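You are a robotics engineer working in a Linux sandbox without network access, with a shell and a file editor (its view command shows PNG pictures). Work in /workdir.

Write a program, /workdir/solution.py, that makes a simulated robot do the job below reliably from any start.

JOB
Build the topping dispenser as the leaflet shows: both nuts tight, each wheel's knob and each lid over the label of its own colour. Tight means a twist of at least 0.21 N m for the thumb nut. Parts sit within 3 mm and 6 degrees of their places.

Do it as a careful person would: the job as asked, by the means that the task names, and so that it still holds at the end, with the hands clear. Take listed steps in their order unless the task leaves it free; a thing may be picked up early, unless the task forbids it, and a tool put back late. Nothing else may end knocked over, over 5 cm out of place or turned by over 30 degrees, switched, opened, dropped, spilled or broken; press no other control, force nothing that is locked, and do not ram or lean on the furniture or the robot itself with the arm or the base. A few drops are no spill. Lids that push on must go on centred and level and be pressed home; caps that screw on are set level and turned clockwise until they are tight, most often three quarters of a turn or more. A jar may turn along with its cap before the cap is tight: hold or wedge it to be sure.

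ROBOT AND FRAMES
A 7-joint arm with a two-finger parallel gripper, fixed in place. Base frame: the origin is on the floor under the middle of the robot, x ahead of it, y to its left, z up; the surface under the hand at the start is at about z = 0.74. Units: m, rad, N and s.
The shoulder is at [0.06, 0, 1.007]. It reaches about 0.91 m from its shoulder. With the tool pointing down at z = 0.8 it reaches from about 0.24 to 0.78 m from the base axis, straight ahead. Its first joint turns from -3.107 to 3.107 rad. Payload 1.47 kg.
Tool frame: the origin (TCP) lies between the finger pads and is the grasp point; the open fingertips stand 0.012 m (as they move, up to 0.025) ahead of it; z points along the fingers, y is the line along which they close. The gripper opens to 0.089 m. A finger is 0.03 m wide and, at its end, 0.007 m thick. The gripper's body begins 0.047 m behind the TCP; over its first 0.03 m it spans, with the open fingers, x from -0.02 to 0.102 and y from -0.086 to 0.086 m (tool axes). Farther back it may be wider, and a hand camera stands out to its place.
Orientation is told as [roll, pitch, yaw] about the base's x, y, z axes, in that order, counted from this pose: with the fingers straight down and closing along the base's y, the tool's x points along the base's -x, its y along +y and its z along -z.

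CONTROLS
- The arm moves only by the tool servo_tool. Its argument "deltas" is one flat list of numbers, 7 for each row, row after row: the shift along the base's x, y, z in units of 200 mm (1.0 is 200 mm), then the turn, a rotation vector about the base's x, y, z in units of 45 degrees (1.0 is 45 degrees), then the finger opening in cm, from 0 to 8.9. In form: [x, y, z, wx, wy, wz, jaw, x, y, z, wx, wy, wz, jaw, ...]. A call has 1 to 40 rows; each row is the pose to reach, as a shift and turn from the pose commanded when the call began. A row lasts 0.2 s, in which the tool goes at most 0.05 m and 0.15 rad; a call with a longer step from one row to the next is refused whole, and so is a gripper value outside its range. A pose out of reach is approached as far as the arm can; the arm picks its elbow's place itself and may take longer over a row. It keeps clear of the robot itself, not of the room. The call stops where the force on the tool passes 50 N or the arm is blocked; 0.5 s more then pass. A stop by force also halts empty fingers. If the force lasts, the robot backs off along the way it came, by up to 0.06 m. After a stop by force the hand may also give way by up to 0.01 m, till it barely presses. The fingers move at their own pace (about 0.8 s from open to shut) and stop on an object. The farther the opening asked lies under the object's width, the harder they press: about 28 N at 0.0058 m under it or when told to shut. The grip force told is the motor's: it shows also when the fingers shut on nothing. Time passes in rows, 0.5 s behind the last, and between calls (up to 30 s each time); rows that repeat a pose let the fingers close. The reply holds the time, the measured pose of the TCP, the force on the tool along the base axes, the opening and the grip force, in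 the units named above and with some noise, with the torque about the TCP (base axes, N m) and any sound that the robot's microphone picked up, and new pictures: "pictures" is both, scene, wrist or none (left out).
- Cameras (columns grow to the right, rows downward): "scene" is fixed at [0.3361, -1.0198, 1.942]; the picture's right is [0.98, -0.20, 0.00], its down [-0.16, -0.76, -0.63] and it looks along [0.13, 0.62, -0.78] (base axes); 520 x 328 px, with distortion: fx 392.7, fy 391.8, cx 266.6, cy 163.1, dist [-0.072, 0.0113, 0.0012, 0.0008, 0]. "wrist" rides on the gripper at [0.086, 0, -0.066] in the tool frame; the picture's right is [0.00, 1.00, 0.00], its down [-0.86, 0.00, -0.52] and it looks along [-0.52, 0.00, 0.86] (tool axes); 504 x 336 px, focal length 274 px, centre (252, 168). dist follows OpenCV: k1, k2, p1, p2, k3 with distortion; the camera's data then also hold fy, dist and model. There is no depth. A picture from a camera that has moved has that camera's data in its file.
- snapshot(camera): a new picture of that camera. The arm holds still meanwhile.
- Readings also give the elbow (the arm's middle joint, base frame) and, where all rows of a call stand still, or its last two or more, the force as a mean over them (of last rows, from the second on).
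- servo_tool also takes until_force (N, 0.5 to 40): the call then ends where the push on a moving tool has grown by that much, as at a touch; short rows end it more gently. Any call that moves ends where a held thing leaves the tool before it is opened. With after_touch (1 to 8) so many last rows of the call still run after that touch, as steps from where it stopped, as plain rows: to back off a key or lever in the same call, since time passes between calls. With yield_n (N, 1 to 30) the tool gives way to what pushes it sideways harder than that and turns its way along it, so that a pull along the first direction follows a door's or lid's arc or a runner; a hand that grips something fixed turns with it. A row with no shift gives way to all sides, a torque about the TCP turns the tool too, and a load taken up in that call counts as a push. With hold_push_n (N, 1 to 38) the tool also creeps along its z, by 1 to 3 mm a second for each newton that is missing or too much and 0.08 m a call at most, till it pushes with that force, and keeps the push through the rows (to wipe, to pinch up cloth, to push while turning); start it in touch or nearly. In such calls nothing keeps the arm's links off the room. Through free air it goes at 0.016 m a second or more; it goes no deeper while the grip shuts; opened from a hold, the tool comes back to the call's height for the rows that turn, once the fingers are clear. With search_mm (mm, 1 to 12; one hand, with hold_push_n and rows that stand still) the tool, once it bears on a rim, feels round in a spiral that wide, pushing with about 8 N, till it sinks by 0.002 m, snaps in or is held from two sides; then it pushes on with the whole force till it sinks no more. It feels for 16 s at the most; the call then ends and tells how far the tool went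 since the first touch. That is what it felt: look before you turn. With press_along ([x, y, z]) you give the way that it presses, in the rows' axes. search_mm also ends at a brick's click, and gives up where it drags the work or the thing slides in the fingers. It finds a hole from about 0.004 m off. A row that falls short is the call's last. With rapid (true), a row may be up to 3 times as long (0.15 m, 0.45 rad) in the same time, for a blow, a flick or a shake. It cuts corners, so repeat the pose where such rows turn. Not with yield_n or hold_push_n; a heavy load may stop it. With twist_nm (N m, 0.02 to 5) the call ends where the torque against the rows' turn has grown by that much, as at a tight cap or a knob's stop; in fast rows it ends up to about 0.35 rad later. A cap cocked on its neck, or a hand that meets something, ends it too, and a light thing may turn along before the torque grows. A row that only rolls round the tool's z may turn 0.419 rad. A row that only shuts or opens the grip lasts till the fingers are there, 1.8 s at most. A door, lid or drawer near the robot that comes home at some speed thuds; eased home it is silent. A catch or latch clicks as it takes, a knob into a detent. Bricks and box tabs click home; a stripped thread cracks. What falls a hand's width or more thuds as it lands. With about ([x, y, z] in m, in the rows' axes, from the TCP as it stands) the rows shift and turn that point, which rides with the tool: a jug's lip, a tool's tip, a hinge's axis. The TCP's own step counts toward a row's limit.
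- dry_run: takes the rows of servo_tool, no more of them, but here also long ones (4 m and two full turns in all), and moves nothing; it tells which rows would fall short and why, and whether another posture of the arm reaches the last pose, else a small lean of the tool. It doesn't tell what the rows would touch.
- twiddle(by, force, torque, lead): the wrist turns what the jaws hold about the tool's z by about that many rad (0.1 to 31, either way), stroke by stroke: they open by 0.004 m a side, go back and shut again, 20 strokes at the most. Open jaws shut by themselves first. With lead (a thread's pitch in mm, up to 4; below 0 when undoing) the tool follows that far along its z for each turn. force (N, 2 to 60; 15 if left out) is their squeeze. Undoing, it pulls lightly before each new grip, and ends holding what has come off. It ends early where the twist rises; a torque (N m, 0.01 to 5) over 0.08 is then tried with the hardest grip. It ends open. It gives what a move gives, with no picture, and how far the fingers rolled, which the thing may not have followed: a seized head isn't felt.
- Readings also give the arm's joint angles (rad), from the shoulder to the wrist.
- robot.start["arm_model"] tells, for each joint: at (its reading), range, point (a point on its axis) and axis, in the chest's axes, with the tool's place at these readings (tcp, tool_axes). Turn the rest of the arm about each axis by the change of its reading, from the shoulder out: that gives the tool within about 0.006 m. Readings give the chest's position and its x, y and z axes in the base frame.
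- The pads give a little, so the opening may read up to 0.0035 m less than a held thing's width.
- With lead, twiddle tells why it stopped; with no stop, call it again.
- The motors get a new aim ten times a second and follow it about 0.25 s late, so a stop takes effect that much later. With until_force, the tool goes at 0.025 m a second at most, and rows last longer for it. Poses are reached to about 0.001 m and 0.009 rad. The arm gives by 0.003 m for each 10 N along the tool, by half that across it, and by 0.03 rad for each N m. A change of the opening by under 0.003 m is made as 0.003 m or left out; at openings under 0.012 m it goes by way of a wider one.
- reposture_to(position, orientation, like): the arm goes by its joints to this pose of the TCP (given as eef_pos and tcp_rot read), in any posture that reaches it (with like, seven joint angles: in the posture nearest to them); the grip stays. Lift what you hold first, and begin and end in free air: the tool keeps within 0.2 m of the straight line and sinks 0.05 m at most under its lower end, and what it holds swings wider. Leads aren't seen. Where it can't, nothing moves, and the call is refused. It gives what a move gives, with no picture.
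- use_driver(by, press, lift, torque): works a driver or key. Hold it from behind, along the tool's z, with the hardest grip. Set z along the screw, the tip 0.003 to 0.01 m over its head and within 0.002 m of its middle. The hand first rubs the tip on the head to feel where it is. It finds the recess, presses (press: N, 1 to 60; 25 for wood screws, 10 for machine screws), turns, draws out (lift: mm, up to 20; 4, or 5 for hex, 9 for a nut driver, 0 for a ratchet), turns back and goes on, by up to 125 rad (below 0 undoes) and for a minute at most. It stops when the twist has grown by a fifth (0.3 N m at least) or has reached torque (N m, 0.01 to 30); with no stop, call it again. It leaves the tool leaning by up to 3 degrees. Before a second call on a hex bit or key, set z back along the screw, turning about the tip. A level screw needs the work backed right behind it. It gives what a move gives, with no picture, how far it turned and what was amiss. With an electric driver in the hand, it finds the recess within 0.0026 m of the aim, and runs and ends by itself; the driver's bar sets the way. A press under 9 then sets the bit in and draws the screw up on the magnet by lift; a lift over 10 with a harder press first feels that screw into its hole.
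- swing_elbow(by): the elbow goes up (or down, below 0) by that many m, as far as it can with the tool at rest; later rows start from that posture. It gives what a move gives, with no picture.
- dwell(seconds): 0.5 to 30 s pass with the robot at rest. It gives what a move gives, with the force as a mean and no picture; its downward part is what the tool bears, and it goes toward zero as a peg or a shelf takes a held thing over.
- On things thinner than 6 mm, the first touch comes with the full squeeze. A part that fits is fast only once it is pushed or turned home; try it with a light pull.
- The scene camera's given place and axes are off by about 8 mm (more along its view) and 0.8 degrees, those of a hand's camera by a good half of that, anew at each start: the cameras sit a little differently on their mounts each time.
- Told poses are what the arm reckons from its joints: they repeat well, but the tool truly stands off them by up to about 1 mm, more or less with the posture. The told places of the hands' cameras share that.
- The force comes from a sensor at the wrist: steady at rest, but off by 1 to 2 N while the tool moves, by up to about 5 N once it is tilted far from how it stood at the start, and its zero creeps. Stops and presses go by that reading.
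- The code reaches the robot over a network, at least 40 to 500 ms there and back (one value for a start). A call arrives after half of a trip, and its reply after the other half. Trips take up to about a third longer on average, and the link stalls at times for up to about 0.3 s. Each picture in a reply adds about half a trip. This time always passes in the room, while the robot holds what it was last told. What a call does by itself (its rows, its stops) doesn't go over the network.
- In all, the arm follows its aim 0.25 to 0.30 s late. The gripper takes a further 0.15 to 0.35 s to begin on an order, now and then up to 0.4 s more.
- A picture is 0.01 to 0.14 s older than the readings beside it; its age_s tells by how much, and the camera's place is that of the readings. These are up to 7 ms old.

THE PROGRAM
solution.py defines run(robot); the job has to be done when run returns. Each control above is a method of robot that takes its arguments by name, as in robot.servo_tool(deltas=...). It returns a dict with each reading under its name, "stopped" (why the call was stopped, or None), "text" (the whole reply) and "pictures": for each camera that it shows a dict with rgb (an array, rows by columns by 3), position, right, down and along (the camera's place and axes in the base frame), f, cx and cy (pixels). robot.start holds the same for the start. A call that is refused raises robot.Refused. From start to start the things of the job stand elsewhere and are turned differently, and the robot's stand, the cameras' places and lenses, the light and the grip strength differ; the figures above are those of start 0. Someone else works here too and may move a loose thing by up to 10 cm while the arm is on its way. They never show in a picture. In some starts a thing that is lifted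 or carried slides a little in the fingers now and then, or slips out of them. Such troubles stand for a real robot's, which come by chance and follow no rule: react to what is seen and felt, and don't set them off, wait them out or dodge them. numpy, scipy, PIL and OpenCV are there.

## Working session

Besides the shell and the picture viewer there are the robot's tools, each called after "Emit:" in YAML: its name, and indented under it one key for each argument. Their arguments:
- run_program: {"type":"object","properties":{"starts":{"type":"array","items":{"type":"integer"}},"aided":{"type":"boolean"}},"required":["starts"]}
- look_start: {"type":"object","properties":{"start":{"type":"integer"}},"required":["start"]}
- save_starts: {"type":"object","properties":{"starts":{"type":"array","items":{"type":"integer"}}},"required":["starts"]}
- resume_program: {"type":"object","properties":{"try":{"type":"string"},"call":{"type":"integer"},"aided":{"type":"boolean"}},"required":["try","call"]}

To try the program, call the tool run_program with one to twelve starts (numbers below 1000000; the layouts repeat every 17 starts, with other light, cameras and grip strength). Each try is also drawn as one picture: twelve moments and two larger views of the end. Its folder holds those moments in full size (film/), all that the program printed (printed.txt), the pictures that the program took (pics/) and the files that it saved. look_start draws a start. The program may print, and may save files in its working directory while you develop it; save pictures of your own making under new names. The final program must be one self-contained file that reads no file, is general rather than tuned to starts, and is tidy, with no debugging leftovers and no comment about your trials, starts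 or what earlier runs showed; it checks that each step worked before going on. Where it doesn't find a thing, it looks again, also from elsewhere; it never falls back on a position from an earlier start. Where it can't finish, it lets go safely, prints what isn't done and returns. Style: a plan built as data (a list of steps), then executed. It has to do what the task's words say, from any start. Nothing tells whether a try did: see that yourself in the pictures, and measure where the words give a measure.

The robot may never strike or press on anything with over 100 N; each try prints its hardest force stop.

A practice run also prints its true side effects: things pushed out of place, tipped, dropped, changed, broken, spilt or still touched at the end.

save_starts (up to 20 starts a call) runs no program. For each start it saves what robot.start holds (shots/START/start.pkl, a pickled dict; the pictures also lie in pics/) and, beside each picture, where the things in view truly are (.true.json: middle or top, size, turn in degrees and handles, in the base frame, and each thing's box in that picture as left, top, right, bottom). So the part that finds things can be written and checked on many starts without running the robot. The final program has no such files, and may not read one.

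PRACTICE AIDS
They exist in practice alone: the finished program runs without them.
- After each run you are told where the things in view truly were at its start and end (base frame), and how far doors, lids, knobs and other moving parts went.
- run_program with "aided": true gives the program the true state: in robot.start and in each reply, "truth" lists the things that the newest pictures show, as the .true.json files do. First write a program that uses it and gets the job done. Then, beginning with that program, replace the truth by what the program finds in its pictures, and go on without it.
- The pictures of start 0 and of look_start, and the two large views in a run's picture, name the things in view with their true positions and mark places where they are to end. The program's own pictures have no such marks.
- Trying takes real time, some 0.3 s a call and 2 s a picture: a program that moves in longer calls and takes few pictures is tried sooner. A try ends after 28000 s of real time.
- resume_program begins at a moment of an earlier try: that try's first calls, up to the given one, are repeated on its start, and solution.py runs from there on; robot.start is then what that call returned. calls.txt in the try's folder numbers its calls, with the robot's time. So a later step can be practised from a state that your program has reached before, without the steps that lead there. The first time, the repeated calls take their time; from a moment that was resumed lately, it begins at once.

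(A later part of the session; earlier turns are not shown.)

```bash
cd /workdir && cat src/10_geom.py src/20_shape.py src/25_parts.py
```

```text
import itertools
from dataclasses import dataclass, field
from functools import cached_property

import cv2
import numpy as np
from scipy import ndimage
from scipy.spatial.transform import Rotation

MM = 0.001
DEG = np.pi / 180
AHEAD, LEFT, UP = np.eye(3)
FINGERS_DOWN = np.diag([-1.0, 1.0, -1.0])


# ---------------------------------------------------------------- frames

def turn(vector):
    return cv2.Rodrigues(np.asarray(vector, float))[0]


def turn_vector(matrix):
    return Rotation.from_matrix(matrix[:3, :3]).as_rotvec()


def frame(position=(0, 0, 0), rotation=None):
    pose = np.eye(4)
    pose[:3, 3] = position
    if rotation is not None:
        pose[:3, :3] = rotation
    return pose


def flat(x=0.0, y=0.0, z=0.0, yaw=0.0):
    return frame((x, y, z), turn((0, 0, yaw)))


def inverse(pose):
    return frame(-pose[:3, :3].T @ pose[:3, 3], pose[:3, :3].T)


def carry(pose, points):
    return np.asarray(points, float) @ pose[:3, :3].T + pose[:3, 3]


def shifted(pose, by):
    return frame(pose[:3, 3] + by, pose[:3, :3])


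def nudged(pose, step, pivot):
    """The pose after a shift step[:3] and a turn step[3:] about the pivot."""
    rotation = turn(step[3:])
    return frame(pivot + step[:3] + rotation @ (pose[:3, 3] - pivot), rotation @ pose[:3, :3])


def wrap(angle):
    return (angle + np.pi) % (2 * np.pi) - np.pi


def heading(vector):
    return np.arctan2(vector[1], vector[0])


def unit(vector):
    return vector / (np.linalg.norm(vector, axis=-1, keepdims=True) + 1e-12)


def length(vector):
    return float(np.linalg.norm(vector))


def tilt(pose):
    return float(np.arctan2(length(pose[:2, 2]), pose[2, 2]))


def steps(count):
    """Even fractions that end at 1, at least so many."""
    count = max(1, int(np.ceil(count)))
    return np.arange(1, count + 1) / count


# ---------------------------------------------------------------- shapes

class Shape:
    """A model given in mm: edges to look for, solids that hide things, boxes to keep clear of, and tones."""

    def __init__(self, margin=0.5):
        self.lines, self.rods, self.solids, self.boxes, self.tones = [], [], [], [], {}
        self.margin, self.spots = margin * MM, None

    def bulk(self, w, d, low, high, x=0.0, y=0.0):
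        self.boxes.append(np.array([[x, y, (low + high) / 2], [w / 2, d / 2, (high - low) / 2]]) * MM)
        return self

    @cached_property
    def filling(self):
        """A grid of points through the boxes, corners included."""
        return np.vstack([centre + list(itertools.product(*(np.linspace(-h, h, 3 + int(h / 0.013)) for h in half)))
                          for centre, half in self.boxes])

    @cached_property
    def middle(self):
        return (self.filling.min(0) + self.filling.max(0)) / 2

    def tone(self, name, xs, ys, z):
        self.tones.setdefault(name, []).extend(np.array([x, y, z]) * MM for x in xs for y in ys)
        return self

    def line(self, a, b, weight=1.0):
        self.lines.append((np.array(a, float) * MM, np.array(b, float) * MM, weight))
        return self

    def rectangle(self, w, d, z, x=0.0, y=0.0, corner=1.0, weight=1.0):
        for side in (-1, 1):
            self.line((x - w / 2 + corner, y + side * d / 2, z), (x + w / 2 - corner, y + side * d / 2, z), weight)
            self.line((x + side * w / 2, y - d / 2 + corner, z), (x + side * w / 2, y + d / 2 - corner, z), weight)
        return self

    def uprights(self, w, d, low, high, weight=1.0):
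        for i, j in itertools.product((-0.5, 0.5), repeat=2):
            self.line((i * w, j * d, low + 1), (i * w, j * d, high - 1), weight)
        return self

    @staticmethod
    def spokes(axis, angles):
        u = np.roll(np.abs(axis), 1)
        return np.outer(np.cos(angles), u) + np.outer(np.sin(angles), np.cross(axis, u))

    def circle(self, centre, radius, axis=UP, weight=1.0):
        count = int(np.clip(3 * radius, 12, 30))
        angles = np.arange(count) * 2 * np.pi / count
        for out, along in zip(self.spokes(axis, angles), self.spokes(axis, angles + np.pi / 2)):
            point = np.array(centre) + radius * out
            self.line(point - along, point + along, weight)
        return self

    def block(self, w, d, low, high, x=0.0, y=0.0, rotation=np.eye(3), about=(0, 0, 0)):
        normals = np.vstack([np.eye(3), -np.eye(3)] + [np.eye(3)] * 2) @ rotation.T
        centre = about + rotation @ (np.array([x, y, (low + high) / 2]) - about)
        halves = np.tile([w / 2, d / 2, (high - low) / 2], 4)
        self.solids.append(np.c_[normals, (normals @ centre + halves) * MM])
        return self

    def walls(self, w, d, thick, low, high):
        for side in (-0.5, 0.5):
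            self.block(w, thick, low, high, y=side * (d - thick)).block(thick, d, low, high, x=side * (w - thick))
        return self

    def rod(self, a, b, radius, weight=1.0):
        a, b = np.array(a, float) * MM, np.array(b, float) * MM
        axis = unit(b - a)
        sides = self.spokes(axis, np.arange(10) * np.pi / 5)
        self.solids.append(np.c_[np.vstack([sides, axis, -axis]),
                                 np.r_[sides @ a + 0.95 * radius * MM, axis @ b, -axis @ a]])
        if weight:
            self.rods.append((a, b, radius * MM, weight))
        return self

    def edge_spots(self, eye, spacing=3 * MM):
        """Points on the edges with their tangents and weights, outlines of rods included."""
        def spread(lines):
            rows = [np.zeros((0, 7))]
            for a, b, weight in lines:
                count = int(np.clip(round(length(b - a) / spacing), 1, 40))
                parts = (np.arange(count)[:, None] + 0.5) / count
                rows.append(np.c_[a + parts * (b - a), np.tile(np.r_[unit(b - a), weight], (count, 1))])
            return np.vstack(rows)

        if self.spots is None:
            self.spots = spread(self.lines)
        outlines = []
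        for a, b, radius, weight in self.rods:
            axis = unit(b - a)
            toward = eye - a - axis * ((eye - a) @ axis)
            ratio = radius / max(length(toward), 1e-6)
            for side in (-1, 1) if ratio < 0.7 else ():
                out = radius * (ratio * unit(toward) + side * np.sqrt(1 - ratio ** 2) * np.cross(axis, unit(toward)))
                outlines.append((a + out + axis * MM, b + out - axis * MM, weight))
        spots = np.vstack([self.spots, spread(outlines)])
        return spots[:, :3], spots[:, 3:6], spots[:, 6]

    def hides(self, eye, points, margin=-0.3 * MM):
        """Which of the points cannot be seen from the eye, with the solids grown by the margin."""
        if not self.solids or not len(points):
            return np.zeros(len(points), bool)
        planes = np.array(self.solids, np.float32)
        normals, limits = planes[..., :3], planes[..., 3] + np.float32(margin)
        outside = np.tensordot(points.astype(np.float32), normals, (1, 2)) - limits
        rate = (normals @ eye.astype(np.float32) - limits) - outside
        with np.errstate(divide="ignore", invalid="ignore"):
            cut = -outside / rate
        enter = np.where(rate < 0, cut, 0).max(-1)
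        leave = np.where(rate > 0, cut, 1).min(-1)
        return (np.maximum(enter, 0) < np.minimum(leave, 1)).any(-1)


# ---------------------------------------------------------------- the parts
# A part's frame has its origin in the middle of its foot. Once the part is mounted, its x runs along
# the stand and its -y points to the front, where the labels are.

STATIONS = (-80, 0, 80)
POSTS = (-148, 148)
MIDLINE = 8


def stand_shape():
    shape = Shape().rectangle(336, 124, 14, corner=9).block(336, 124, 0, 14).bulk(336, 124, 0, 14)
    shape.rectangle(245, 61, 16, y=MIDLINE, weight=0.1).tone("grey", (-160, -125, 125, 160), (-45, 50), 14)
    for x in STATIONS:
        shape.rectangle(68, 24, 14.2, x=x, y=-44).tone(x, (x - 31, x - 10, x + 10, x + 31), (-53, -35), 14.2)
    for x in POSTS:
        shape.rod((x, MIDLINE, 17), (x, MIDLINE, 100), 10).circle((x, MIDLINE, 100), 10, weight=0.5)
        shape.rod((x, MIDLINE, 100), (x, MIDLINE, 121), 4, weight=0.5)
        shape.bulk(20, 20, 14, 100, x, MIDLINE).bulk(8, 8, 100, 122, x, MIDLINE)
    return shape


def tray_shape():
    shape = Shape().walls(242, 58, 2, 0, 16).block(242, 58, 0, 3).bulk(242, 58, 0, 16)
    shape.rectangle(242, 58, 16, corner=4).rectangle(239, 54.3, 16, corner=3, weight=0.5)
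    return shape.rectangle(242, 58, 0, corner=4, weight=0.5).rectangle(237, 52, 3.5, corner=3, weight=0.5)


def grate_shape():
    shape = Shape().block(235, 51, 0, 18).bulk(235, 51, 0, 18)
    for x, half in itertools.product((np.arange(20) - 9.5) * 11.05, (-1.5, 1.5)):
        shape.line((x + half, -8, 18), (x + half, 8, 18), 0.4)
    for x in (-117.5, -114.5, 114.5, 117.5):
        shape.line((x, -20, 18), (x, 20, 18))
    shape.rectangle(235, 51, 18, corner=3).rectangle(229, 45, 18, weight=0.5)
    return shape.rectangle(235, 51, 0, corner=3, weight=0.3)


def bridge_shape():
    shape = Shape().bulk(326, 58, 0, 8).rectangle(326, 58, 8).rectangle(326, 58, 0, weight=0.5)
    for side in (-1, 1):
        shape.block(326, 10.5, 0, 8, y=side * 23.75).block(43, 58, 0, 8, x=side * 40).block(64, 58, 0, 8, x=side * 131)
    for x in STATIONS:
        shape.rectangle(37, 37, 8, x=x).rectangle(37, 37, 0, x=x, weight=0.5)
    for x in POSTS:
        shape.circle((x, 0, 8), 4.7)
    return shape


def nut_shape():
    shape = Shape().rod((0, 0, 5), (0, 0, 16), 15).bulk(30, 30, 0, 16)
    return shape.circle((0, 0, 16), 15).circle((0, 0, 5), 15).circle((0, 0, 16), 4, weight=0.5)


def chute_shape():
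    shape = Shape().walls(52, 58, 3, 22, 60).block(52, 58, 22, 25).block(35, 35, 0, 22)
    shape.bulk(52, 58, 22, 60).bulk(35, 35, 0, 22)
    for side in (-1, 1):
        shape.line((side * 26, -28, 60), (side * 26, 28, 60)).line((side * 23, -25, 60), (side * 23, 25, 60))
        shape.line((-3.5, side * 29, 41.6), (3.5, side * 29, 41.6), 0.5)
        for half in (-1, 1):
            shape.line((half * 9, side * 29, 60), (half * 25, side * 29, 60))
            shape.line((half * 9, side * 26, 60), (half * 22, side * 26, 60))
            shape.line((half * 4.5, side * 29, 42.5), (half * 4.5, side * 29, 52), 0.5)
    return shape.rectangle(52, 58, 22).uprights(52, 58, 22, 60).rectangle(30, 30, 25.05, weight=0.6)


def wheel_shape():
    shape = Shape().bulk(26, 16, 4, 30, y=-35).bulk(38, 48, 0, 34, y=9).bulk(8, 86, 13, 21)
    shape.rod((0, -42, 17), (0, -27, 17), 13).circle((0, -42, 17), 12.7, LEFT).circle((0, -27, 17), 13, LEFT)
    shape.rod((0, -27, 17), (0, -14.6, 17), 4).rod((0, 32.7, 17), (0, 43, 17), 4).circle((0, 43, 17), 3.7, LEFT)
    shape.rod((0, -14.6, 17), (0, 32.7, 17), 6.5, weight=0)
    for angle in np.arange(6) * 60 * DEG:
        out, hub = np.array([np.cos(angle), 0, np.sin(angle)]), 17 * UP
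        shape.line(hub + 19 * out - 13.6 * LEFT, hub + 19 * out + 31.7 * LEFT, 0.6)
        shape.block(18, 47.3, 16.5, 17.5, x=9, y=9, rotation=turn(angle * LEFT), about=hub)
        for y in (-14.6, 32.7):
            shape.line(hub + 8 * out + y * LEFT, hub + 18 * out + y * LEFT)
    return shape.tone("colour", (-5, 0, 5), (-37, -32), 30)


def hopper_shape():
    shape = Shape().walls(59, 65, 2.5, 0, 12).walls(59, 65, 6.2, 9, 11).bulk(59, 65, 0, 98)
    shape.rectangle(59, 65, 98, corner=4).rectangle(54, 60, 98, corner=2, weight=0.6)
    shape.rectangle(59, 65, 0, corner=4).rectangle(59, 65, 12, corner=4).rectangle(46.5, 52.5, 11, corner=2)
    return shape.tone("dark", (-26, 26), (-20, 0, 20), 12).tone("dark", (-15, 15), (-29, 29), 12)


def lid_shape():
    shape = Shape().block(59, 65, 7, 10).rod((0, 0, 11), (0, 0, 25), 10).bulk(59, 65, 0, 11).bulk(20, 20, 11, 25)
    shape.rectangle(59, 65, 10, corner=3).rectangle(59, 65, 7, corner=3)
    shape.circle((0, 0, 25), 10, weight=0.6).circle((0, 0, 11.1), 10, weight=0.6)
    return shape.tone("colour", (-21, 0, 21), (-24, 24), 11).tone("colour", (-21, 21), (0,), 11)


def leaflet_shape():
    """The leaflet's frame lies in its sheet, with the origin on the lower edge."""
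    shape = Shape().block(422, 300, -2, 0, y=150).bulk(440, 310, -120, 5, y=150).line((-211, 0, 0), (211, 0, 0))
    for x in (-211, 211):
        shape.line((x, 0, 0), (x, 150, 0), 0.4)
    return shape.tone("paper", range(-200, 201, 25), (15, 50, 95, 140), 0)


def fingertip(opening):
    """How far the fingertips stand ahead of the TCP; they swing on links as they close."""
    return (np.sqrt(55 ** 2 - (opening / MM / 2 - 9) ** 2) - 30) * MM


def finger_shape(opening):
    shape, half, tip = Shape(margin=1.5), opening / MM / 2, fingertip(opening) / MM
    for side in (-1, 1):
        shape.block(30, 7, tip - 25, tip, y=side * (half + 3.5)).block(30, 13, tip - 50, tip - 22, y=side * (half + 6.5))
        shape.block(32, 36, -70, tip - 46, y=side * (half + 14))
    return shape
```

```bash
cd /workdir && cat src/27_kinds.py src/30_view.py src/35_chart.py
```

```text
def hand_spheres(opening):
    """Spheres that wrap the fingers, the gripper and the camera: rows of x, y, z and radius in the tool's frame."""
    half, tip = opening / MM / 2, fingertip(opening) / MM
    spheres = [(0, 0, -z, r) for z, r in ((100, 45), (135, 48), (175, 62), (225, 56), (270, 58))]
    spheres += [(88, 0, -72, 27), (62, 0, -102, 21)]
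    for side in (-1, 1):
        spheres += [(0, side * (half / 2 + 22), -88, 25), (0, side * 22, -67, 22)]
        for back, r, count in ((3.5, 3.5, 4), (11, 4, 4), (19, 4.5, 4), (27, 6, 3), (36, 8, 3), (47, 13, 2), (60, 21, 1)):
            spheres += [(x, side * (half + r), tip - back, r) for x in np.linspace(-1, 1, count) * max(15 - r, 0)]
    return np.array(spheres) * MM


@dataclass(eq=False)
class Grasp:
    """The tool's pose in a part's frame. Parts are mounted with upright grasps; leaning ones reach farther."""
    tool: np.ndarray
    width: float
    upright: bool
    cost: float


ALONG_Y, ALONG_X, ALL_ROUND = (0, 180), (90, 270), range(0, 360, 15)
LEANS = (15, 28, 40, 50, 58)


def grasps(width, point, headings, leans=(0, *LEANS), toward_camera=0, cost=0.0):
    """Grasps whose fingers reach down to the point. At heading 0 they close along y, with the camera toward -x."""
    found = []
    for angle, lean in itertools.product(np.multiply(headings, DEG), np.multiply(leans, DEG)):
        upright = turn(angle * UP) @ FINGERS_DOWN
        rotation = upright @ turn(lean * LEFT)
        touch = np.array([-11 * MM * np.clip(lean / (45 * DEG), -1, 1), 0, fingertip(width * MM)])
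        dip = (15 * MM - abs(touch[0])) * abs(np.sin(lean))
        position = (point + toward_camera * upright[:, 0]) * MM + dip * UP - rotation @ touch
        found.append(Grasp(frame(position, rotation), width * MM, lean == 0, cost + abs(lean)))
    return found


@dataclass(eq=False)
class Kind:
    """A sort of thing. entry: how far it slides into its seat, in mm. push: how hard it is pressed home, in N."""
    name: str
    shape: Shape
    count: int = 1
    symmetry: int = 1
    grasps: list = ()
    entry: float = 0
    push: float = 0
    drop: float = 0
    lying: tuple = (frame(),)


STAND = Kind("stand", stand_shape())
LEAFLET = Kind("leaflet", leaflet_shape(), lying=(frame(rotation=turn(60 * DEG * AHEAD)),))
TRAY = Kind("crumb tray", tray_shape(), 1, 2,
            grasps(58, (0, 0, 6), ALONG_Y) + grasps(58, (0, 0, 6), ALONG_Y, toward_camera=-25, cost=0.4), entry=4, push=8)
GRATE = Kind("grate", grate_shape(), 1, 2, grasps(51, (0, 0, 10), ALONG_Y, (0,)) + grasps(51, (0, 0, 3), ALONG_Y, LEANS)
             + grasps(51, (0, 0, 3), ALONG_Y, LEANS, -40, cost=0.5), entry=13, drop=5)
BRIDGE = Kind("bridge plate", bridge_shape(), 1, 2, grasps(58, (0, 0, 0.5), ALONG_Y), entry=22, push=8,
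              lying=(flat(z=12 * MM), frame()))
NUT = Kind("thumb nut", nut_shape(), 2, 24, grasps(30, (0, 0, 5), ALL_ROUND), entry=14)
CHUTE = Kind("chute", chute_shape(), 3, 2, grasps(52, (0, 0, 36), ALONG_X) + grasps(58, (0, 0, 34), ALONG_Y)
             + grasps(52, (0, 0, 46), ALONG_X, (0,), cost=0.4) + grasps(58, (0, 0, 46), ALONG_Y, (0,), cost=0.5),
             entry=22, push=12)
WHEEL = Kind("paddle wheel", wheel_shape(), 3, 1, grasps(26, (0, -39, 9), ALONG_X, (0,))
             + grasps(26, (0, -36, 4), ALONG_X, LEANS), entry=31, push=6)
HOPPER = Kind("hopper", hopper_shape(), 3, 2, grasps(65, (0, 0, 70), ALONG_Y) + grasps(59, (0, 0, 76), ALONG_X, cost=0.2)
              + grasps(65, (0, 0, 66), ALONG_Y, (50, 58), -15, 0.4) + grasps(59, (0, 0, 66), ALONG_X, (50, 58), -15, 0.4),
              entry=9, push=20)
LID = Kind("lid", lid_shape(), 3, 2, grasps(20, (0, 0, 12.5), ALL_ROUND), entry=7, push=20)
PARTS = (BRIDGE, GRATE, TRAY, HOPPER, CHUTE, LID, WHEEL, NUT)


# ---------------------------------------------------------------- pictures and edge fitting

def camera_pose(picture):
    axes = np.c_[picture["right"], picture["down"], picture["along"]]
    return frame(picture["position"], Rotation.from_matrix(axes).as_matrix())


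@dataclass
class Eye:
    """The hand camera: its told place on the tool, and how far it truly sits off that."""
    mount: np.ndarray
    error: np.ndarray = field(default_factory=frame)


class View:
    """One picture of the hand camera."""

    def __init__(self, picture, eye, opening):
        self.eye, self.opening = eye, opening
        self.told = camera_pose(picture)
        self.f, self.centre = picture["f"], np.array([picture["cx"], picture["cy"]]) - 0.5
        self.rgb = np.ascontiguousarray(picture["rgb"])
        self.size = np.array(self.rgb.shape[1::-1])
        smooth = cv2.GaussianBlur(self.rgb.astype(np.float32), (0, 0), 0.6)
        self.slopes = [cv2.Scharr(smooth, -1, dx, 1 - dx) / 32 for dx in (1, 0)]
        self.tool = self.told @ inverse(eye.mount)
        self.fingers = finger_shape(opening), self.tool

    @property
    def pose(self):
        return self.told @ self.eye.error

    def pixels(self, points):
        """Where points given in the camera's frame show."""
        return points[..., :2] / np.maximum(points[..., 2:], 1e-3) * self.f + self.centre

    def project(self, points):
        return self.pixels(carry(inverse(self.pose), points))

    def rays(self, pixels):
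        return np.c_[(pixels - self.centre) / self.f, np.ones(len(pixels))] @ self.pose[:3, :3].T

    def on_level(self, pixels, z):
        """Where the pixels' rays meet the level z; those that never do end far away."""
        rays = self.rays(pixels)
        return self.pose[:3, 3] + rays * ((z - self.pose[2, 3]) / np.minimum(rays[:, 2:], -1e-3))

    def inside(self, pixels, border=3):
        return ((pixels > border) & (pixels < self.size - 1 - border)).all(-1)

    def sees(self, points, others=()):
        """Which points of the base frame are in the picture and not behind the hand or the others."""
        seen = self.inside(self.project(points))
        for shape, pose in [self.fingers, *others]:
            back = inverse(pose)
            seen[seen] = ~shape.hides(carry(back, self.pose[:3, 3]), carry(back, points[seen]), shape.margin)
        return seen

    def colours(self, points, others=()):
        columns, rows = np.round(self.project(points[self.sees(points, others)])).astype(int).T
        return self.rgb[rows, columns].astype(float)

    @cached_property
    def open_sight(self):
        """A picture that is 1 where the room shows and 0 where the hand does."""
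        columns, rows = np.meshgrid(*(np.arange(1.5, count, 4) for count in self.size))
        seen = self.sees(self.pose[:3, 3] + 0.5 * self.rays(np.c_[columns.ravel(), rows.ravel()]))
        return cv2.resize(seen.reshape(rows.shape).astype(np.uint8), tuple(self.size), interpolation=cv2.INTER_NEAREST)

    @cached_property
    def trust(self):
        """How much each pixel counts in a search: most where it looks straight down."""
        columns, rows = np.meshgrid(*(np.arange(count) for count in self.size))
        steep = -unit(self.rays(np.c_[columns.ravel(), rows.ravel()]))[:, 2].reshape(rows.shape)
        return np.float32(np.clip(2.5 * steep - 1.2, 0, 1) * self.open_sight)

    @cached_property
    def edges(self):
        """All edge pixels, with their tangents and how clear they are (0..1)."""
        gx, gy = self.slopes
        xx, xy, yy = (gx * gx).sum(2), (gx * gy).sum(2), (gy * gy).sum(2)
        angle, strength = np.arctan2(2 * xy, xx - yy) / 2, np.sqrt(np.hypot(xx - yy, 2 * xy))
        dx, dy = ((16 * strength * wave(angle)).astype(np.int16) for wave in (np.cos, np.sin))
        at = np.nonzero(cv2.Canny(dx, dy, 40, 60, L2gradient=True) * self.open_sight)
        return np.c_[at[1], at[0]], np.c_[-np.sin(angle[at]), np.cos(angle[at])], clearness(strength[at])

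    def edge_strength(self, pixels, normals, offsets):
        """How sharply the colour changes across each spot, at the given offsets along its normal."""
        tangents = normals[:, ::-1] * [1, -1]
        spots = pixels[:, None] + offsets[:, None] * normals[:, None]
        spots = np.vstack([spots + k * tangents[:, None] for k in (-1.3, 0, 1.3)]).astype(np.float32)
        gx, gy = (cv2.remap(slope, spots, None, cv2.INTER_CUBIC).reshape(3, len(pixels), -1, 3).mean(0)
                  for slope in self.slopes)
        nx, ny = normals.T[:, :, None, None]
        across = np.linalg.norm(gx * nx + gy * ny, axis=-1)
        return np.maximum(across - 0.7 * np.linalg.norm(gy * nx - gx * ny, axis=-1), 0)


def clearness(strength):
    return strength ** 2 / (strength ** 2 + 25)


class Trace:
    """The edges of one shape that one view should show, and the edge strength round them."""
    STEP = 0.5

    def __init__(self, view, shape, in_camera, others, reach):
        self.view = view
        eye = inverse(in_camera)[:3, 3]
        points, tangents, weights = shape.edge_spots(eye)
        keep = view.sees(carry(view.pose @ in_camera, points), others)
        keep[keep] = ~shape.hides(eye, points[keep])
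        self.kept = keep
        self.points, self.weights = points[keep], weights[keep]
        self.pixels = view.pixels(carry(in_camera, self.points))
        along = view.pixels(carry(in_camera, self.points + tangents[keep] * MM)) - self.pixels
        self.weights = self.weights * np.minimum(np.linalg.norm(along, axis=1) * 1.5, 1)
        self.normals = unit(along)[:, ::-1] * [1, -1]
        self.offsets = np.arange(-reach - 1, reach + 1.01, self.STEP)
        self.strength = (view.edge_strength(self.pixels, self.normals, self.offsets) if keep.any()
                         else np.zeros((0, len(self.offsets))))

    def moved(self, in_camera):
        return ((self.view.pixels(carry(in_camera, self.points)) - self.pixels) * self.normals).sum(1)

    def nearest_edges(self, spread):
        """For each spot: the offset of the edge that it most likely is, and how clear that edge is (0..1)."""
        left, mid, right = self.strength[:, :-2], self.strength[:, 1:-1], self.strength[:, 2:]
        clear = clearness(mid) * ((mid >= left) & (mid > right))
        best = (clear * mid ** 0.25 * np.exp(-0.5 * (self.offsets[1:-1] / spread) ** 2)).argmax(1)
        a, b, c, clear = (each[np.arange(len(best)), best] for each in (left, mid, right, clear))
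        return self.offsets[best + 1] + self.STEP * np.clip((c - a) / (2 * (2 * b - a - c) + 1e-6), -1, 1), clear


def fit_edges(items, place, doubt, reaches=(4, 3, 2, 2), start=None):
    """Fits parameters so that modelled edges meet those in the pictures.

    items: (view, shape, others); place(x) gives each item's pose in its camera; doubt: the spread
    expected of each parameter. Returns x, the share of the edges that were met, and x's covariance.
    """
    doubt = np.asarray(doubt, float)
    x = np.zeros(len(doubt)) if start is None else np.array(start, float)
    share, normal = 0.0, np.eye(len(x))
    for reach in reaches:
        traces = [Trace(view, shape, pose, others, reach) for (view, shape, others), pose in zip(items, place(x))]
        weights = np.concatenate([trace.weights for trace in traces])
        if len(weights) < 8:
            return x, 0.0, np.diag(doubt ** 2)
        offsets, clear = np.hstack([trace.nearest_edges(0.6 * reach) for trace in traces])
        slopes = np.array([np.concatenate([trace.moved(pose) for trace, pose in zip(traces, place(x + step))])
                           for step in np.diag(doubt * 1e-3)]).T * 1e3
        step = np.zeros(len(x))
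        for width in np.linspace(reach, max(reach / 4, 0.5), 4):
            trust = 0.3 * weights * clear / (1 + ((offsets - slopes @ step) / width) ** 2) ** 2
            normal = slopes.T @ (slopes * trust[:, None]) + np.eye(len(x))
            step = np.linalg.solve(normal, slopes.T @ (trust * offsets) - x / doubt)
        x = x + step * doubt
        share = np.average(clear * np.exp(-0.5 * ((offsets - slopes @ step) / 0.8) ** 2), weights=weights + 1e-9)
    return x, share, np.linalg.inv(normal) * np.outer(doubt, doubt)


def refine(shape, pose, views, others, doubt, reaches=(4, 3, 2, 2)):
    """The pose nearby at which the shape best meets the views, and the share of its edges that it meets there."""
    pivot, backs = carry(pose, shape.middle), [inverse(view.pose) for view in views]
    if not views:
        return pose, 0.0
    step, share, _ = fit_edges([(view, shape, others) for view in views],
                               lambda x: backs @ nudged(pose, x, pivot), doubt, reaches)
    return nudged(pose, step, pivot), share


def spread(across, upward, tilting, turning):
    """The doubt about a pose, from mm and degrees."""
    return np.array([across * MM, across * MM, upward * MM, tilting * DEG, tilting * DEG, turning * DEG]) + 1e-6


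# ---------------------------------------------------------------- searching pictures for shapes

class Chart:
    """A patch of the table from above. Edges of several views agree on the level where they truly lie."""
    CELL = 2.5 * MM
    WAYS = 8

    def __init__(self, views, low, high, table):
        self.views, self.low, self.table = views, np.array(low[:2]), table
        self.size = np.ceil((np.array(high[:2]) - self.low) / self.CELL).astype(int)
        self.layers = {}

    def places(self, cells):
        return self.low + np.asarray(cells) * self.CELL

    def cells(self, points):
        return np.clip(np.round((points[..., :2] - self.low) / self.CELL), 0, self.size - 1).astype(np.int32)

    def hull(self, points):
        blank = np.zeros(self.size[::-1], np.uint8)
        return cv2.fillConvexPoly(blank, cv2.convexHull(self.cells(points)), 1) > 0

    def warp(self, view, picture, height):
        corners = np.float32([(0, 0), (1, 0), (0, 1)])
        origin, right, down = carry(inverse(view.pose), np.c_[self.places(corners), [self.table + height] * 3])
        lens = np.array([[view.f, 0, view.centre[0]], [0, view.f, view.centre[1]], [0, 0, 1]])
        return cv2.warpPerspective(picture, lens @ np.c_[right - origin, down - origin, origin], tuple(self.size),
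                                   flags=cv2.INTER_LINEAR | cv2.WARP_INVERSE_MAP)

    def bare(self, wood):
        """A map of the cells where some view shows the table's own colour."""
        bare = np.zeros(self.size[::-1], bool)
        for view in self.views:
            ratio = np.log((cv2.blur(view.rgb, (3, 3)) + 5.0) / (wood + 5))
            alike = (np.ptp(ratio, axis=2) < 0.25) & (np.abs(ratio.mean(2)) < 0.35)
            bare |= self.warp(view, alike * view.trust, 0) > 0.3
        return ndimage.binary_closing(bare)

    def layer(self, height):
        """For each direction, a map of how well the views bear out an edge at this height."""
        if height not in self.layers:
            total = np.zeros((self.WAYS, *self.size[::-1]), np.float32)
            weight = np.full(self.size[::-1], 0.2, np.float32)
            for view in self.views:
                trust = self.warp(view, view.trust, height)
                x, y, w, h = cv2.boundingRect(np.uint8(trust > 0))
                if w and view.pose[2, 3] > self.table + height + 0.03:
                    total[:, y:y + h, x:x + w] += self.ridges(view, height, (x, y), (w, h)) * trust[y:y + h, x:x + w]
                    weight += trust
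            self.layers[height] = total / weight
        return self.layers[height]

    def ridges(self, view, height, corner, size):
        pixels, tangents, clear = view.edges
        ends = [view.on_level(pixels + k * tangents, self.table + height)[:, :2] for k in (-0.3, 0.3)]
        ways = heading((ends[1] - ends[0]).T) / np.pi * self.WAYS
        marks = np.zeros((self.WAYS, *size[::-1]), np.float32)
        for end, rounded in itertools.product(ends, (np.floor(ways), np.ceil(ways))):
            cells = np.round((end - self.low) / self.CELL).astype(int) - corner
            keep = ((cells >= 0) & (cells < size)).all(1)
            worth = clear * np.minimum(2 - 2 * np.abs(ways - rounded), 1)
            np.maximum.at(marks, (rounded[keep].astype(int) % self.WAYS, cells[keep, 1], cells[keep, 0]), worth[keep])
        lines = [np.minimum(2 * cv2.GaussianBlur(mark, (0, 0), 0.9), 1) for mark in marks]
        return np.array([line - cv2.blur(line, (11, 11)) for line in lines])

    def matches(self, shape, lying, symmetry, count):
        """The best poses for the shape, lying as given but at any place and turn, with their scores."""
        eye = carry(inverse(lying), 3 * UP)
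        points, tangents, weights = shape.edge_spots(eye)
        seen = ~shape.hides(eye, points, 0.1 * MM) | ~shape.hides(eye, points + 0.6 * MM * unit(eye), 0.1 * MM)
        points, tangents = carry(lying, points), tangents @ lying[:3, :3].T
        chosen = np.flatnonzero(seen & (np.abs(tangents[:, 2]) < 0.6) & (weights >= 0.5))
        chosen = chosen[np.linspace(0, len(chosen) - 1, min(len(chosen), 70)).astype(int)]
        points, ways, weights = points[chosen], heading(tangents[chosen].T), weights[chosen] / weights[chosen].sum()
        radius = np.linalg.norm(points[:, :2], axis=1).max()
        pad = int(radius / self.CELL) + 2
        heights = np.round(points[:, 2] / (2 * MM) + 0.01).astype(int)
        layers = {h: np.pad(self.layer(h * 2 * MM), ((0, 0), (pad, pad), (pad, pad))) for h in set(heights)}
        yaws = np.linspace(0, 2 * np.pi / symmetry, int(np.ceil(np.pi * radius / self.CELL / symmetry)), endpoint=False)
        best, best_yaw = np.zeros((2, *self.size[::-1]), np.float32)
        for yaw in yaws:
            score = np.zeros_like(best)
            cells = np.round(carry(flat(yaw=yaw), points)[:, :2] / self.CELL).astype(int) + pad
            turned = np.round((ways + yaw) / np.pi * self.WAYS).astype(int) % self.WAYS
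            for (x, y), way, h, weight in zip(cells, turned, heights, weights):
                cv2.scaleAdd(layers[h][way, y:y + self.size[1], x:x + self.size[0]], weight, score, score)
            best_yaw[score > best] = yaw
            best = np.maximum(best, score)
        rows, columns = np.nonzero((best == ndimage.maximum_filter(best, 7)) & (best > 0.05))
        order = np.argsort(-best[rows, columns])[:count]
        return [(best[y, x], flat(*self.places((x, y)), self.table, best_yaw[y, x]) @ lying)
                for y, x in zip(rows[order], columns[order])]
```

```bash
cd /workdir && cat src/40_arm.py src/50_scene.py src/60_planner.py
```

```text
# ---------------------------------------------------------------- the arm

class Trouble(Exception):
    """A step did not work out."""


class Arm:
    """Moves the tool, and knows roughly where the arm's links are for a pose of the tool."""
    UPPER_ARM, FOREARM, FOREARM_BEND, WRIST_BACK, WRIST_SIDE = 0.2977, 0.3512, 12.75 * DEG, 0.2468, 0.076
    STRETCH, SPIN, OPEN = 0.641, 2.9, 0.089

    def __init__(self, robot):
        self.robot, self.jaw = robot, self.OPEN
        chest = frame(robot.start["chest position"], np.transpose(robot.start["chest axes"]))
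        self.shoulder = carry(chest, robot.start["arm_model"]["point"][1])
        self.note(robot.start)
        self.eye = Eye(inverse(self.pose) @ camera_pose(robot.start["pictures"]["wrist"]))

    def note(self, reply):
        self.reply, self.opening = reply, reply["opening"]
        self.pose = frame(reply["eef_pos"], Rotation.from_euler("xyz", reply["tcp_rot"]).as_matrix() @ FINGERS_DOWN)
        self.force = np.array(reply.get("mean force", reply["contact_force"]))
        return reply

    def pose_at(self, bearing, radius, z, spin, lean_x=0.0, lean_y=0.0):
        """A pose from polar figures about the shoulder. At spin 0 the camera is on the far side of the hand."""
        about = flat(*self.shoulder[:2], 0, bearing)
        return about @ frame((radius, 0, z), turn((lean_x, lean_y, 0)) @ turn((np.pi - spin) * UP) @ FINGERS_DOWN)

    def polar(self, pose):
        out = pose[:2, 3] - self.shoulder[:2]
        rotation = turn(-heading(out) * UP) @ pose[:3, :3] @ FINGERS_DOWN
        lean = unit(np.cross(UP, rotation[:, 2])) * tilt(rotation)
        spin = wrap(np.pi - heading(turn(-lean) @ rotation[:, 0]))
        return np.array([heading(out), length(out), pose[2, 3], spin, *lean[:2]])

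    def links(self, poses):
        """For each pose: the wrist, the elbow, the wrist's distance from the shoulder, and the last joint's angle."""
        axis = poses[:, :3, 2]
        forearm = poses[:, :3, 3] - self.WRIST_BACK * axis - self.shoulder
        behind = forearm.copy()
        for _ in range(4):
            side = unit(axis * (forearm * axis).sum(1, keepdims=True) - forearm)
            wrist = behind + self.WRIST_SIDE * side
            stretch = np.linalg.norm(wrist, axis=1, keepdims=True)
            out = wrist / stretch
            above = unit(UP - out * out[:, 2:])
            bend = np.arccos(np.clip((stretch ** 2 + self.FOREARM ** 2 - self.UPPER_ARM ** 2)
                                     / (2 * stretch * self.FOREARM), -1, 1))
            forearm = out * np.cos(bend + self.FOREARM_BEND) - above * np.sin(bend + self.FOREARM_BEND)
        elbow = wrist - self.FOREARM * (out * np.cos(bend) - above * np.sin(bend))
        spin = np.arctan2((side * poses[:, :3, 1]).sum(1), -(side * poses[:, :3, 0]).sum(1))
        return wrist + self.shoulder, elbow + self.shoulder, stretch[:, 0], spin

    def drawn_in(self, pose):
        """The pose, moved toward the shoulder as far as it takes to be within reach."""
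        for _ in range(3):
            excess = self.links(pose[None])[2][0] - self.STRETCH - 3 * MM
            pose = shifted(pose, max(excess, 0) * unit((self.shoulder - pose[:3, 3]) * (1, 1, 0)))
        return pose

    def arc(self, start, goal):
        """Poses round the shoulder from start to goal, a row apart."""
        a, b = self.polar(start), self.polar(goal)
        bearing, radius, z, spin, *lean = b - a
        count = max(length((bearing * max(a[1], b[1]), radius, z)) / 0.04, length((bearing - spin, *lean)) / 0.125)
        return [self.drawn_in(self.pose_at(*(a + part * (b - a)))) for part in steps(count)]

    def line(self, start, goal, step=0.03):
        shift, swing = goal[:3, 3] - start[:3, 3], turn_vector(goal[:3, :3] @ start[:3, :3].T)
        return [self.drawn_in(nudged(start, part * np.r_[shift, swing], start[:3, 3]))
                for part in steps(max(length(shift) / step, length(swing) / 0.125))]

    def rows(self, poses):
        """The rows of one call, for as many of the poses as a call takes."""
        rows = []
        for pose in poses[:40]:
            swing = turn_vector(pose[:3, :3] @ self.pose[:3, :3].T)
            if length(swing) > 2.8:
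                break
            rows.append([*(pose[:3, 3] - self.pose[:3, 3]) / 0.2, *swing / (45 * DEG), min(100 * self.jaw, 8.9)])
        return np.array(rows)

    def follow(self, poses, **options):
        """Goes through the poses. Returns why the arm stopped early, or None."""
        while poses:
            rows = self.rows(poses)
            if self.note(self.robot.servo_tool(deltas=rows.ravel().tolist(), **options))["stopped"]:
                return self.reply["stopped"]
            if not options and length(self.pose[:3, 3] - poses[len(rows) - 1][:3, 3]) > 8 * MM:
                return "the arm fell short"
            poses = poses[len(rows):]
        return None

    def move(self, poses):
        stopped = self.follow(poses)
        if stopped:
            raise Trouble(f"a move ended early: {stopped}")

    def settle(self, goal):
        """Goes straight to the goal and corrects what is left over."""
        for _ in range(3):
            self.move(self.line(self.pose, goal) + [goal])
            if length(self.pose[:3, 3] - goal[:3, 3]) < 0.35 * MM and length(turn_vector(inverse(goal) @ self.pose)) < 0.2 * DEG:
                break

    def feel_to(self, goal, force):
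        """Goes slowly toward the goal till it meets that much force. Returns how far it stayed short."""
        way = unit(goal[:3, 3] - self.pose[:3, 3])
        self.follow(self.line(self.pose, goal, 5 * MM), until_force=force)
        return way @ (goal[:3, 3] - self.pose[:3, 3])

    def unwind(self, pose):
        """Goes to the pose with the elbow up and the arm in one plane."""
        bearing, _, _, spin, *_ = self.polar(pose)
        angles = Rotation.from_matrix(pose[:3, :3] @ FINGERS_DOWN).as_euler("xyz")
        self.note(self.robot.reposture_to(position=pose[:3, 3].tolist(), orientation=angles.tolist(),
                                          like=[float(bearing), -0.2, 0.0, 1.9, 0.0, 1.44, float(spin)]))

    def rest(self, rows=1, **options):
        return self.follow([self.pose] * rows, **options)

    def set_jaw(self, opening):
        self.jaw = opening
        self.rest()

    def look(self):
        self.rest(pictures="wrist")
        return View(self.reply["pictures"]["wrist"], self.eye, self.opening)


# ---------------------------------------------------------------- what is where

GOOD_FIT = 0.5
PLAY = 9 * MM
HOVER = 0.07
REST_OVERHANG = 0.035


@dataclass(eq=False)
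class Thing:
    """station: where along the stand the label of its colour is, if it has a colour."""
    kind: Kind
    pose: np.ndarray
    station: int = None
    mounted: bool = False

    @property
    def middle(self):
        return carry(self.pose, self.kind.shape.middle)

    @property
    def points(self):
        return carry(self.pose, self.kind.shape.filling)

    def distance(self, points):
        """How far the points are from the thing; below zero inside it."""
        boxes = np.array(self.kind.shape.boxes)
        beyond = np.abs(carry(inverse(self.pose), points)[..., None, :] - boxes[:, 0]) - boxes[:, 1]
        return (np.linalg.norm(np.maximum(beyond, 0), axis=-1) + np.minimum(beyond.max(-1), 0)).min(-1)

    def gap(self, others):
        return min((other.distance(self.points).min() for other in others), default=1.0)


def outlines(things):
    return [(thing.kind.shape, thing.pose) for thing in things]


def backed_off(tool, by=HOVER):
    return shifted(tool, by * unit(UP - tool[:3, 2]))


class Scene:
    """The things on the table, found and followed in pictures."""

    def __init__(self):
        self.things, self.table, self.stand = [], 0.74, None
        self.grey, self.wood, self.labels, self.bare, self.chart = None, None, {}, None, None

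    def loose(self, kind=None):
        return [thing for thing in self.things if thing.kind in PARTS and kind in (None, thing.kind) and not thing.mounted]

    def built(self):
        return [thing for thing in self.things if thing.mounted]

    def without(self, *things):
        return [thing for thing in self.things if thing not in things]

    def in_front_of(self, thing, ignore=()):
        """The outlines of whatever is near enough to hide some of the thing."""
        return outlines(other for other in self.without(thing, *ignore) if thing.gap([other]) < 0.1)

    @staticmethod
    def best_views(thing, views, count=5):
        sights = [view.pose[:3, 3] - thing.middle for view in views]
        worth = np.array([view.sees(thing.points).mean() ** 0.5 * sight[2] / (sight @ sight) for view, sight in zip(views, sights)])
        return [views[i] for i in np.argsort(-worth)[:count] if worth[i] > 0.3 * worth.max()]

    def fit(self, thing, views, doubt, tries=(frame(),), reaches=(4, 3, 2, 2), ignore=()):
        """The best pose for the thing near where it is held to be, and how well that fits (0..1)."""
        views, others = self.best_views(thing, views), self.in_front_of(thing, ignore)
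        return max((refine(thing.kind.shape, thing.pose @ start, views, others, doubt, reaches) for start in tries),
                   key=lambda result: result[1])

    def sightings(self, chart, kind, ignore=()):
        """Things of this kind that the chart shows, apart from the known ones, the surest first."""
        tries = [frame()]
        if kind is GRATE:
            tries = [flat(x=x * MM) for x in (0, -5.5, 5.5, -11, 11)]
        elif kind in (CHUTE, HOPPER, LID):
            tries.append(flat(yaw=90 * DEG))
        doubt = spread(4, 5, 6, 4) if kind is BRIDGE else spread(3, 0, 0, 5)
        rated = []
        for lying in kind.lying:
            for score, pose in chart.matches(kind.shape, lying, kind.symmetry, kind.count + 6):
                thing = Thing(kind, pose)
                if thing.gap(self.without(*ignore)) > -4 * MM:
                    thing.pose, share = self.fit(thing, chart.views, doubt, tries, (5, 4, 3, 2, 2), ignore)
                    rated.append((score + share, share, thing))
        found = []
        for _, share, thing in sorted(rated, key=lambda entry: -entry[0]):
            if share > GOOD_FIT and thing.gap(found) > -4 * MM:
                thing.station = self.station_of(thing, chart.views)
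                found.append(thing)
        return found

    def hue(self, thing, patch, views):
        """The direction in which a patch's colour leaves grey; glare changes it little."""
        points = carry(thing.pose, thing.kind.shape.tones[patch])
        colours = np.vstack([view.colours(points) for view in self.best_views(thing, views, 8)]) / self.grey
        return unit((colours / (colours.mean(1, keepdims=True) + 1e-6) - 1).sum(0))

    def station_of(self, thing, views):
        if "colour" not in thing.kind.shape.tones:
            return None
        hue = self.hue(thing, "colour", views)
        return max(STATIONS, key=lambda x: hue @ self.labels[x])

    def calibrate(self, views):
        """Finds the stand's pose, the table's height and the camera's true place together; reads the labels."""
        rough, eye = self.stand.pose, views[0].eye

        def place(x):
            return [inverse(view.told @ frame(x[6:9], turn(x[9:]))) @ nudged(rough, x[:6], rough[:3, 3]) for view in views]

        x, share, _ = fit_edges([(view, STAND.shape, ()) for view in views], place,
                                np.r_[spread(10, 4, 0, 3), spread(6, 6, 0.6, 0.6)], (14, 10, 7, 5, 3, 2, 2, 1.5))
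        eye.error, self.stand.pose = frame(x[6:9], turn(x[9:])), nudged(rough, x[:6], rough[:3, 3])
        self.table = self.stand.pose[2, 3]
        around = [(x * MM, y * MM, 0) for x in range(-200, 201, 20) for y in (-80, 85, 110, 135)]
        self.grey, self.wood = (np.median(np.vstack([view.colours(carry(self.stand.pose, points)) for view in views]), 0)
                                for points in (STAND.shape.tones["grey"], around))
        self.labels = {x: self.hue(self.stand, x, views) for x in STATIONS}
        return share

    def chart_of(self, views, centre, reach):
        """A chart of as much of the square round the centre as the views look down on."""
        below = np.array([view.on_level(view.centre[None], self.table)[0] for view in views])
        return Chart(views, np.maximum(centre - reach, below.min(0) - 0.36), np.minimum(centre + reach, below.max(0) + 0.36),
                     self.table)

    def find_leaflet(self, chart):
        """The long straight edge with the most paper leaning back from it."""
        def paper(thing):
            points = carry(thing.pose, LEAFLET.shape.tones["paper"])
            colours = np.vstack([view.colours(points) for view in chart.views])
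            return (colours[:, 2] > min(1.7 * self.wood[2], 220)).sum() / (len(colours) + 30)

        guesses = [Thing(LEAFLET, nudged(pose, np.r_[0, 0, 0, 0, 0, yaw], pose[:3, 3]))
                   for _, pose in chart.matches(LEAFLET.shape, LEAFLET.lying[0], 2, 150) for yaw in (0, np.pi)]
        leaflet = max(guesses, key=paper, default=None)
        if leaflet and paper(leaflet) > 0.4:
            leaflet.pose = self.fit(leaflet, chart.views, spread(15, 0, 0, 2), reaches=(12, 8, 4, 2))[0]
            self.things.append(leaflet)

    def take_stock(self, views):
        """Lists all the things that the views show round the stand, and notes where the table is bare."""
        self.chart = self.chart_of(views, self.stand.middle, 0.8)
        self.things = [self.stand]
        self.find_leaflet(self.chart)
        for kind in PARTS:
            self.things += self.sightings(self.chart, kind)[:kind.count]
        self.chart.layers.clear()
        points = np.vstack([thing.points for thing in self.things if thing.kind is not LEAFLET])
        self.bare = self.chart.bare(self.wood) | self.covered(self.loose(), 6 * MM)
        self.bare &= self.chart.hull(points) & ~self.covered(self.loose(BRIDGE), REST_OVERHANG)

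    def covered(self, things, margin=0.0):
        cells = np.zeros(self.chart.size[::-1], bool)
        for thing in things:
            cells |= self.chart.hull(thing.points)
        return ndimage.distance_transform_edt(~cells) * Chart.CELL <= margin

    def missing(self):
        return [kind.name for kind in PARTS if len(self.loose(kind)) < kind.count
                or "colour" in kind.shape.tones and {thing.station for thing in self.loose(kind)} != set(STATIONS)]


# ---------------------------------------------------------------- choosing grasps and ways

@dataclass(frozen=True)
class Seat:
    """Where a part belongs, in mm in the stand's frame, and what sort of thing carries it there."""
    kind: Kind
    on: Kind
    x: int
    z: float
    y: float = MIDLINE

    def pose(self, stand):
        return stand.pose @ flat(self.x * MM, self.y * MM, self.z * MM)

    def releases(self, stand):
        """The poses in which the part may be let go."""
        return self.pose(stand) @ np.array([flat(z=self.kind.drop * MM, yaw=2 * np.pi * part) for part in steps(self.kind.symmetry)])

    def takes(self, thing):
        return thing.kind is self.kind and thing.station in (None, self.x)


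class Planner:
    """Finds grasps, parking places and routes that keep the hand and the arm clear of things."""

    def __init__(self, arm, scene):
        self.arm, self.scene = arm, scene

    def room(self, tools, opening, things, load=()):
        """For each pose of the tool, the least gap round the hand, the forearm and the load's points."""
        spheres = np.vstack([hand_spheres(opening), *(np.r_[point, 0] for point in load)])
        wrist, elbow, _, _ = self.arm.links(tools)
        forearm = wrist[:, None] + np.linspace(0, 0.7, 6)[:, None] * (elbow - wrist)[:, None]
        centres = np.hstack([spheres[:, :3] @ tools[:, :3, :3].transpose(0, 2, 1) + tools[:, None, :3, 3], forearm])
        gaps = centres[..., 2] - self.scene.table
        for thing in things:
            near = np.linalg.norm(centres - thing.middle, axis=-1) < np.ptp(thing.points, axis=0).max() * 0.8 + 0.1
            gaps[near] = np.minimum(gaps[near], thing.distance(centres[near]))
        return (gaps - np.r_[spheres[:, 3], [0.075] * 6]).min(1)

    def strain(self, tools, width, things):
        """How awkward it is to come to each of these poses from above and grip; infinite where it cannot be done."""
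        _, _, stretch, spin = self.arm.links(tools)
        fine = (stretch < Arm.STRETCH) & (stretch > 0.16) & (np.abs(spin) < Arm.SPIN) & (tools[:, 2, 2] < 0.05)
        room = np.zeros(len(tools))
        if fine.any():
            way = np.repeat(tools[None, fine], 6, 0)
            way[:, :, :3, 3] += np.reshape([0, 0.02, 0.045, HOVER, HOVER, HOVER], (6, 1, 1)) * unit(UP - tools[fine, :3, 2])
            way[4:, :, 2, 3] += [[0.06], [0.12]]
            room[fine] = self.room(way.reshape(-1, 4, 4), width + PLAY, things).reshape(6, -1).min(0)
        strain = (np.maximum(1 - room / (7 * MM), 0) + 20 * np.maximum(stretch - 0.62, 0) + 3 * np.maximum(0.3 - stretch, 0)
                  + 0.03 * np.abs(spin) + np.maximum(np.abs(spin) - 2.6, 0))
        return np.where(room > 1.5 * MM, strain, np.inf)

    def costs(self, kind, pose, things):
        """The cost of each of a kind's grasps for a part at this pose."""
        widths = np.array([grasp.width for grasp in kind.grasps])
        tools, costs = pose @ np.array([grasp.tool for grasp in kind.grasps]), np.array([grasp.cost for grasp in kind.grasps])
        for width in set(widths):
            costs[widths == width] += self.strain(tools[widths == width], width, things)
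        return costs

    def seating_costs(self, seat, things):
        """The cost of ending in the seat with each grasp."""
        turned = seat.releases(self.scene.stand)
        return np.array([self.strain(turned @ grasp.tool, grasp.width, things).min() if grasp.upright else np.inf
                         for grasp in seat.kind.grasps])

    def best_grasp(self, thing, onward=0.0, ignore=()):
        """The cost of the best grasp for the thing where it lies, with that of what follows, and that grasp."""
        costs = self.costs(thing.kind, thing.pose, self.scene.without(thing, *ignore)) + onward
        return costs.min(), thing.kind.grasps[costs.argmin()]

    def parking_places(self, thing, others):
        """Upright poses for the thing on bare table, the roomiest and handiest first."""
        chart = self.scene.chart
        edge = ndimage.distance_transform_edt(self.scene.bare) * Chart.CELL
        free = np.where(edge > 3 * MM, ndimage.distance_transform_edt(~self.scene.covered(others)) * Chart.CELL, 0)
        spots = chart.places(8 * np.argwhere(free[::8, ::8] > 0.025)[:, ::-1])
        poses = np.tile([flat(z=self.scene.table, yaw=2 * np.pi * part) for part in steps(18)], (len(spots), 1, 1))
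        poses[:, :2, 3] = np.repeat(spots, 18, 0)
        outline = np.unique(thing.kind.shape.filling[:, :2], axis=0)
        cells = chart.cells(outline @ poses[:, :2, :2].transpose(0, 2, 1) + poses[:, None, :2, 3])
        gap = free[cells[..., 1], cells[..., 0]].min(1)
        radius, way = (np.linalg.norm(poses[:, :2, 3] - point[:2], axis=1) for point in (self.arm.shoulder, thing.middle))
        order = np.argsort(3 * np.abs(radius - 0.55) + 0.4 * way - 15 * np.minimum(gap, 0.07))
        return poses[order[gap[order] > 10 * MM]]

    def parking(self, thing, onward, future=()):
        """A grasp and a place to put the thing with it, from where it can be taken as the onward costs ask."""
        others, kind = self.scene.without(thing), thing.kind
        picks, places = self.costs(kind, thing.pose, others), self.parking_places(thing, others)
        useful = [i for i in np.argsort(picks)[:6] if np.isfinite(picks[i])]
        for first in range(0, len(places) if useful else 0, 150):
            batch = places[first:first + 150]
            costs = np.array([picks[i] + self.strain(batch @ kind.grasps[i].tool, kind.grasps[i].width, others) for i in useful])
            fine = np.isfinite(costs).any(0)
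            costs[:, fine] += np.min([grasp.cost + later + self.strain(batch[fine] @ grasp.tool, grasp.width, [*others, *future])
                                      for grasp, later in zip(kind.grasps, onward) if np.isfinite(later)], axis=0)
            which, where = np.unravel_index(costs.argmin(), costs.shape)
            if np.isfinite(costs[which, where]):
                return kind.grasps[useful[which]], batch[where]
        return None

    def route(self, goal, things, load=()):
        """Up, across and down to the goal, no higher than the things on the way ask for."""
        start, opening = self.arm.pose, max(self.arm.opening, self.arm.jaw)
        lowest = max(start[2, 3], goal[2, 3])
        if length((goal - start)[:2, 3]) > 0.03 or length(turn_vector(inverse(start) @ goal)) > 10 * DEG:
            hang = max([0.03] + [-(pose[2, :3] @ point) for point in load for pose in (start, goal)])
            lowest = max(lowest, self.scene.table + 0.115 + hang)
        for height in lowest + np.arange(0, 0.32, 0.02):
            up, over = (shifted(pose, (height - pose[2, 3]) * UP) for pose in (start, goal))
            across = self.arm.arc(up, over)
            if self.room(np.array(across), opening, things, load).min() > 0.022:
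                break
        rise, fall = self.arm.line(start, up, 0.04), self.arm.line(over, goal, 0.04)
        return ((rise + rise[-1:] if height > start[2, 3] + MM else []) + across
                + (across[-1:] + fall if height > goal[2, 3] + MM else []))
```

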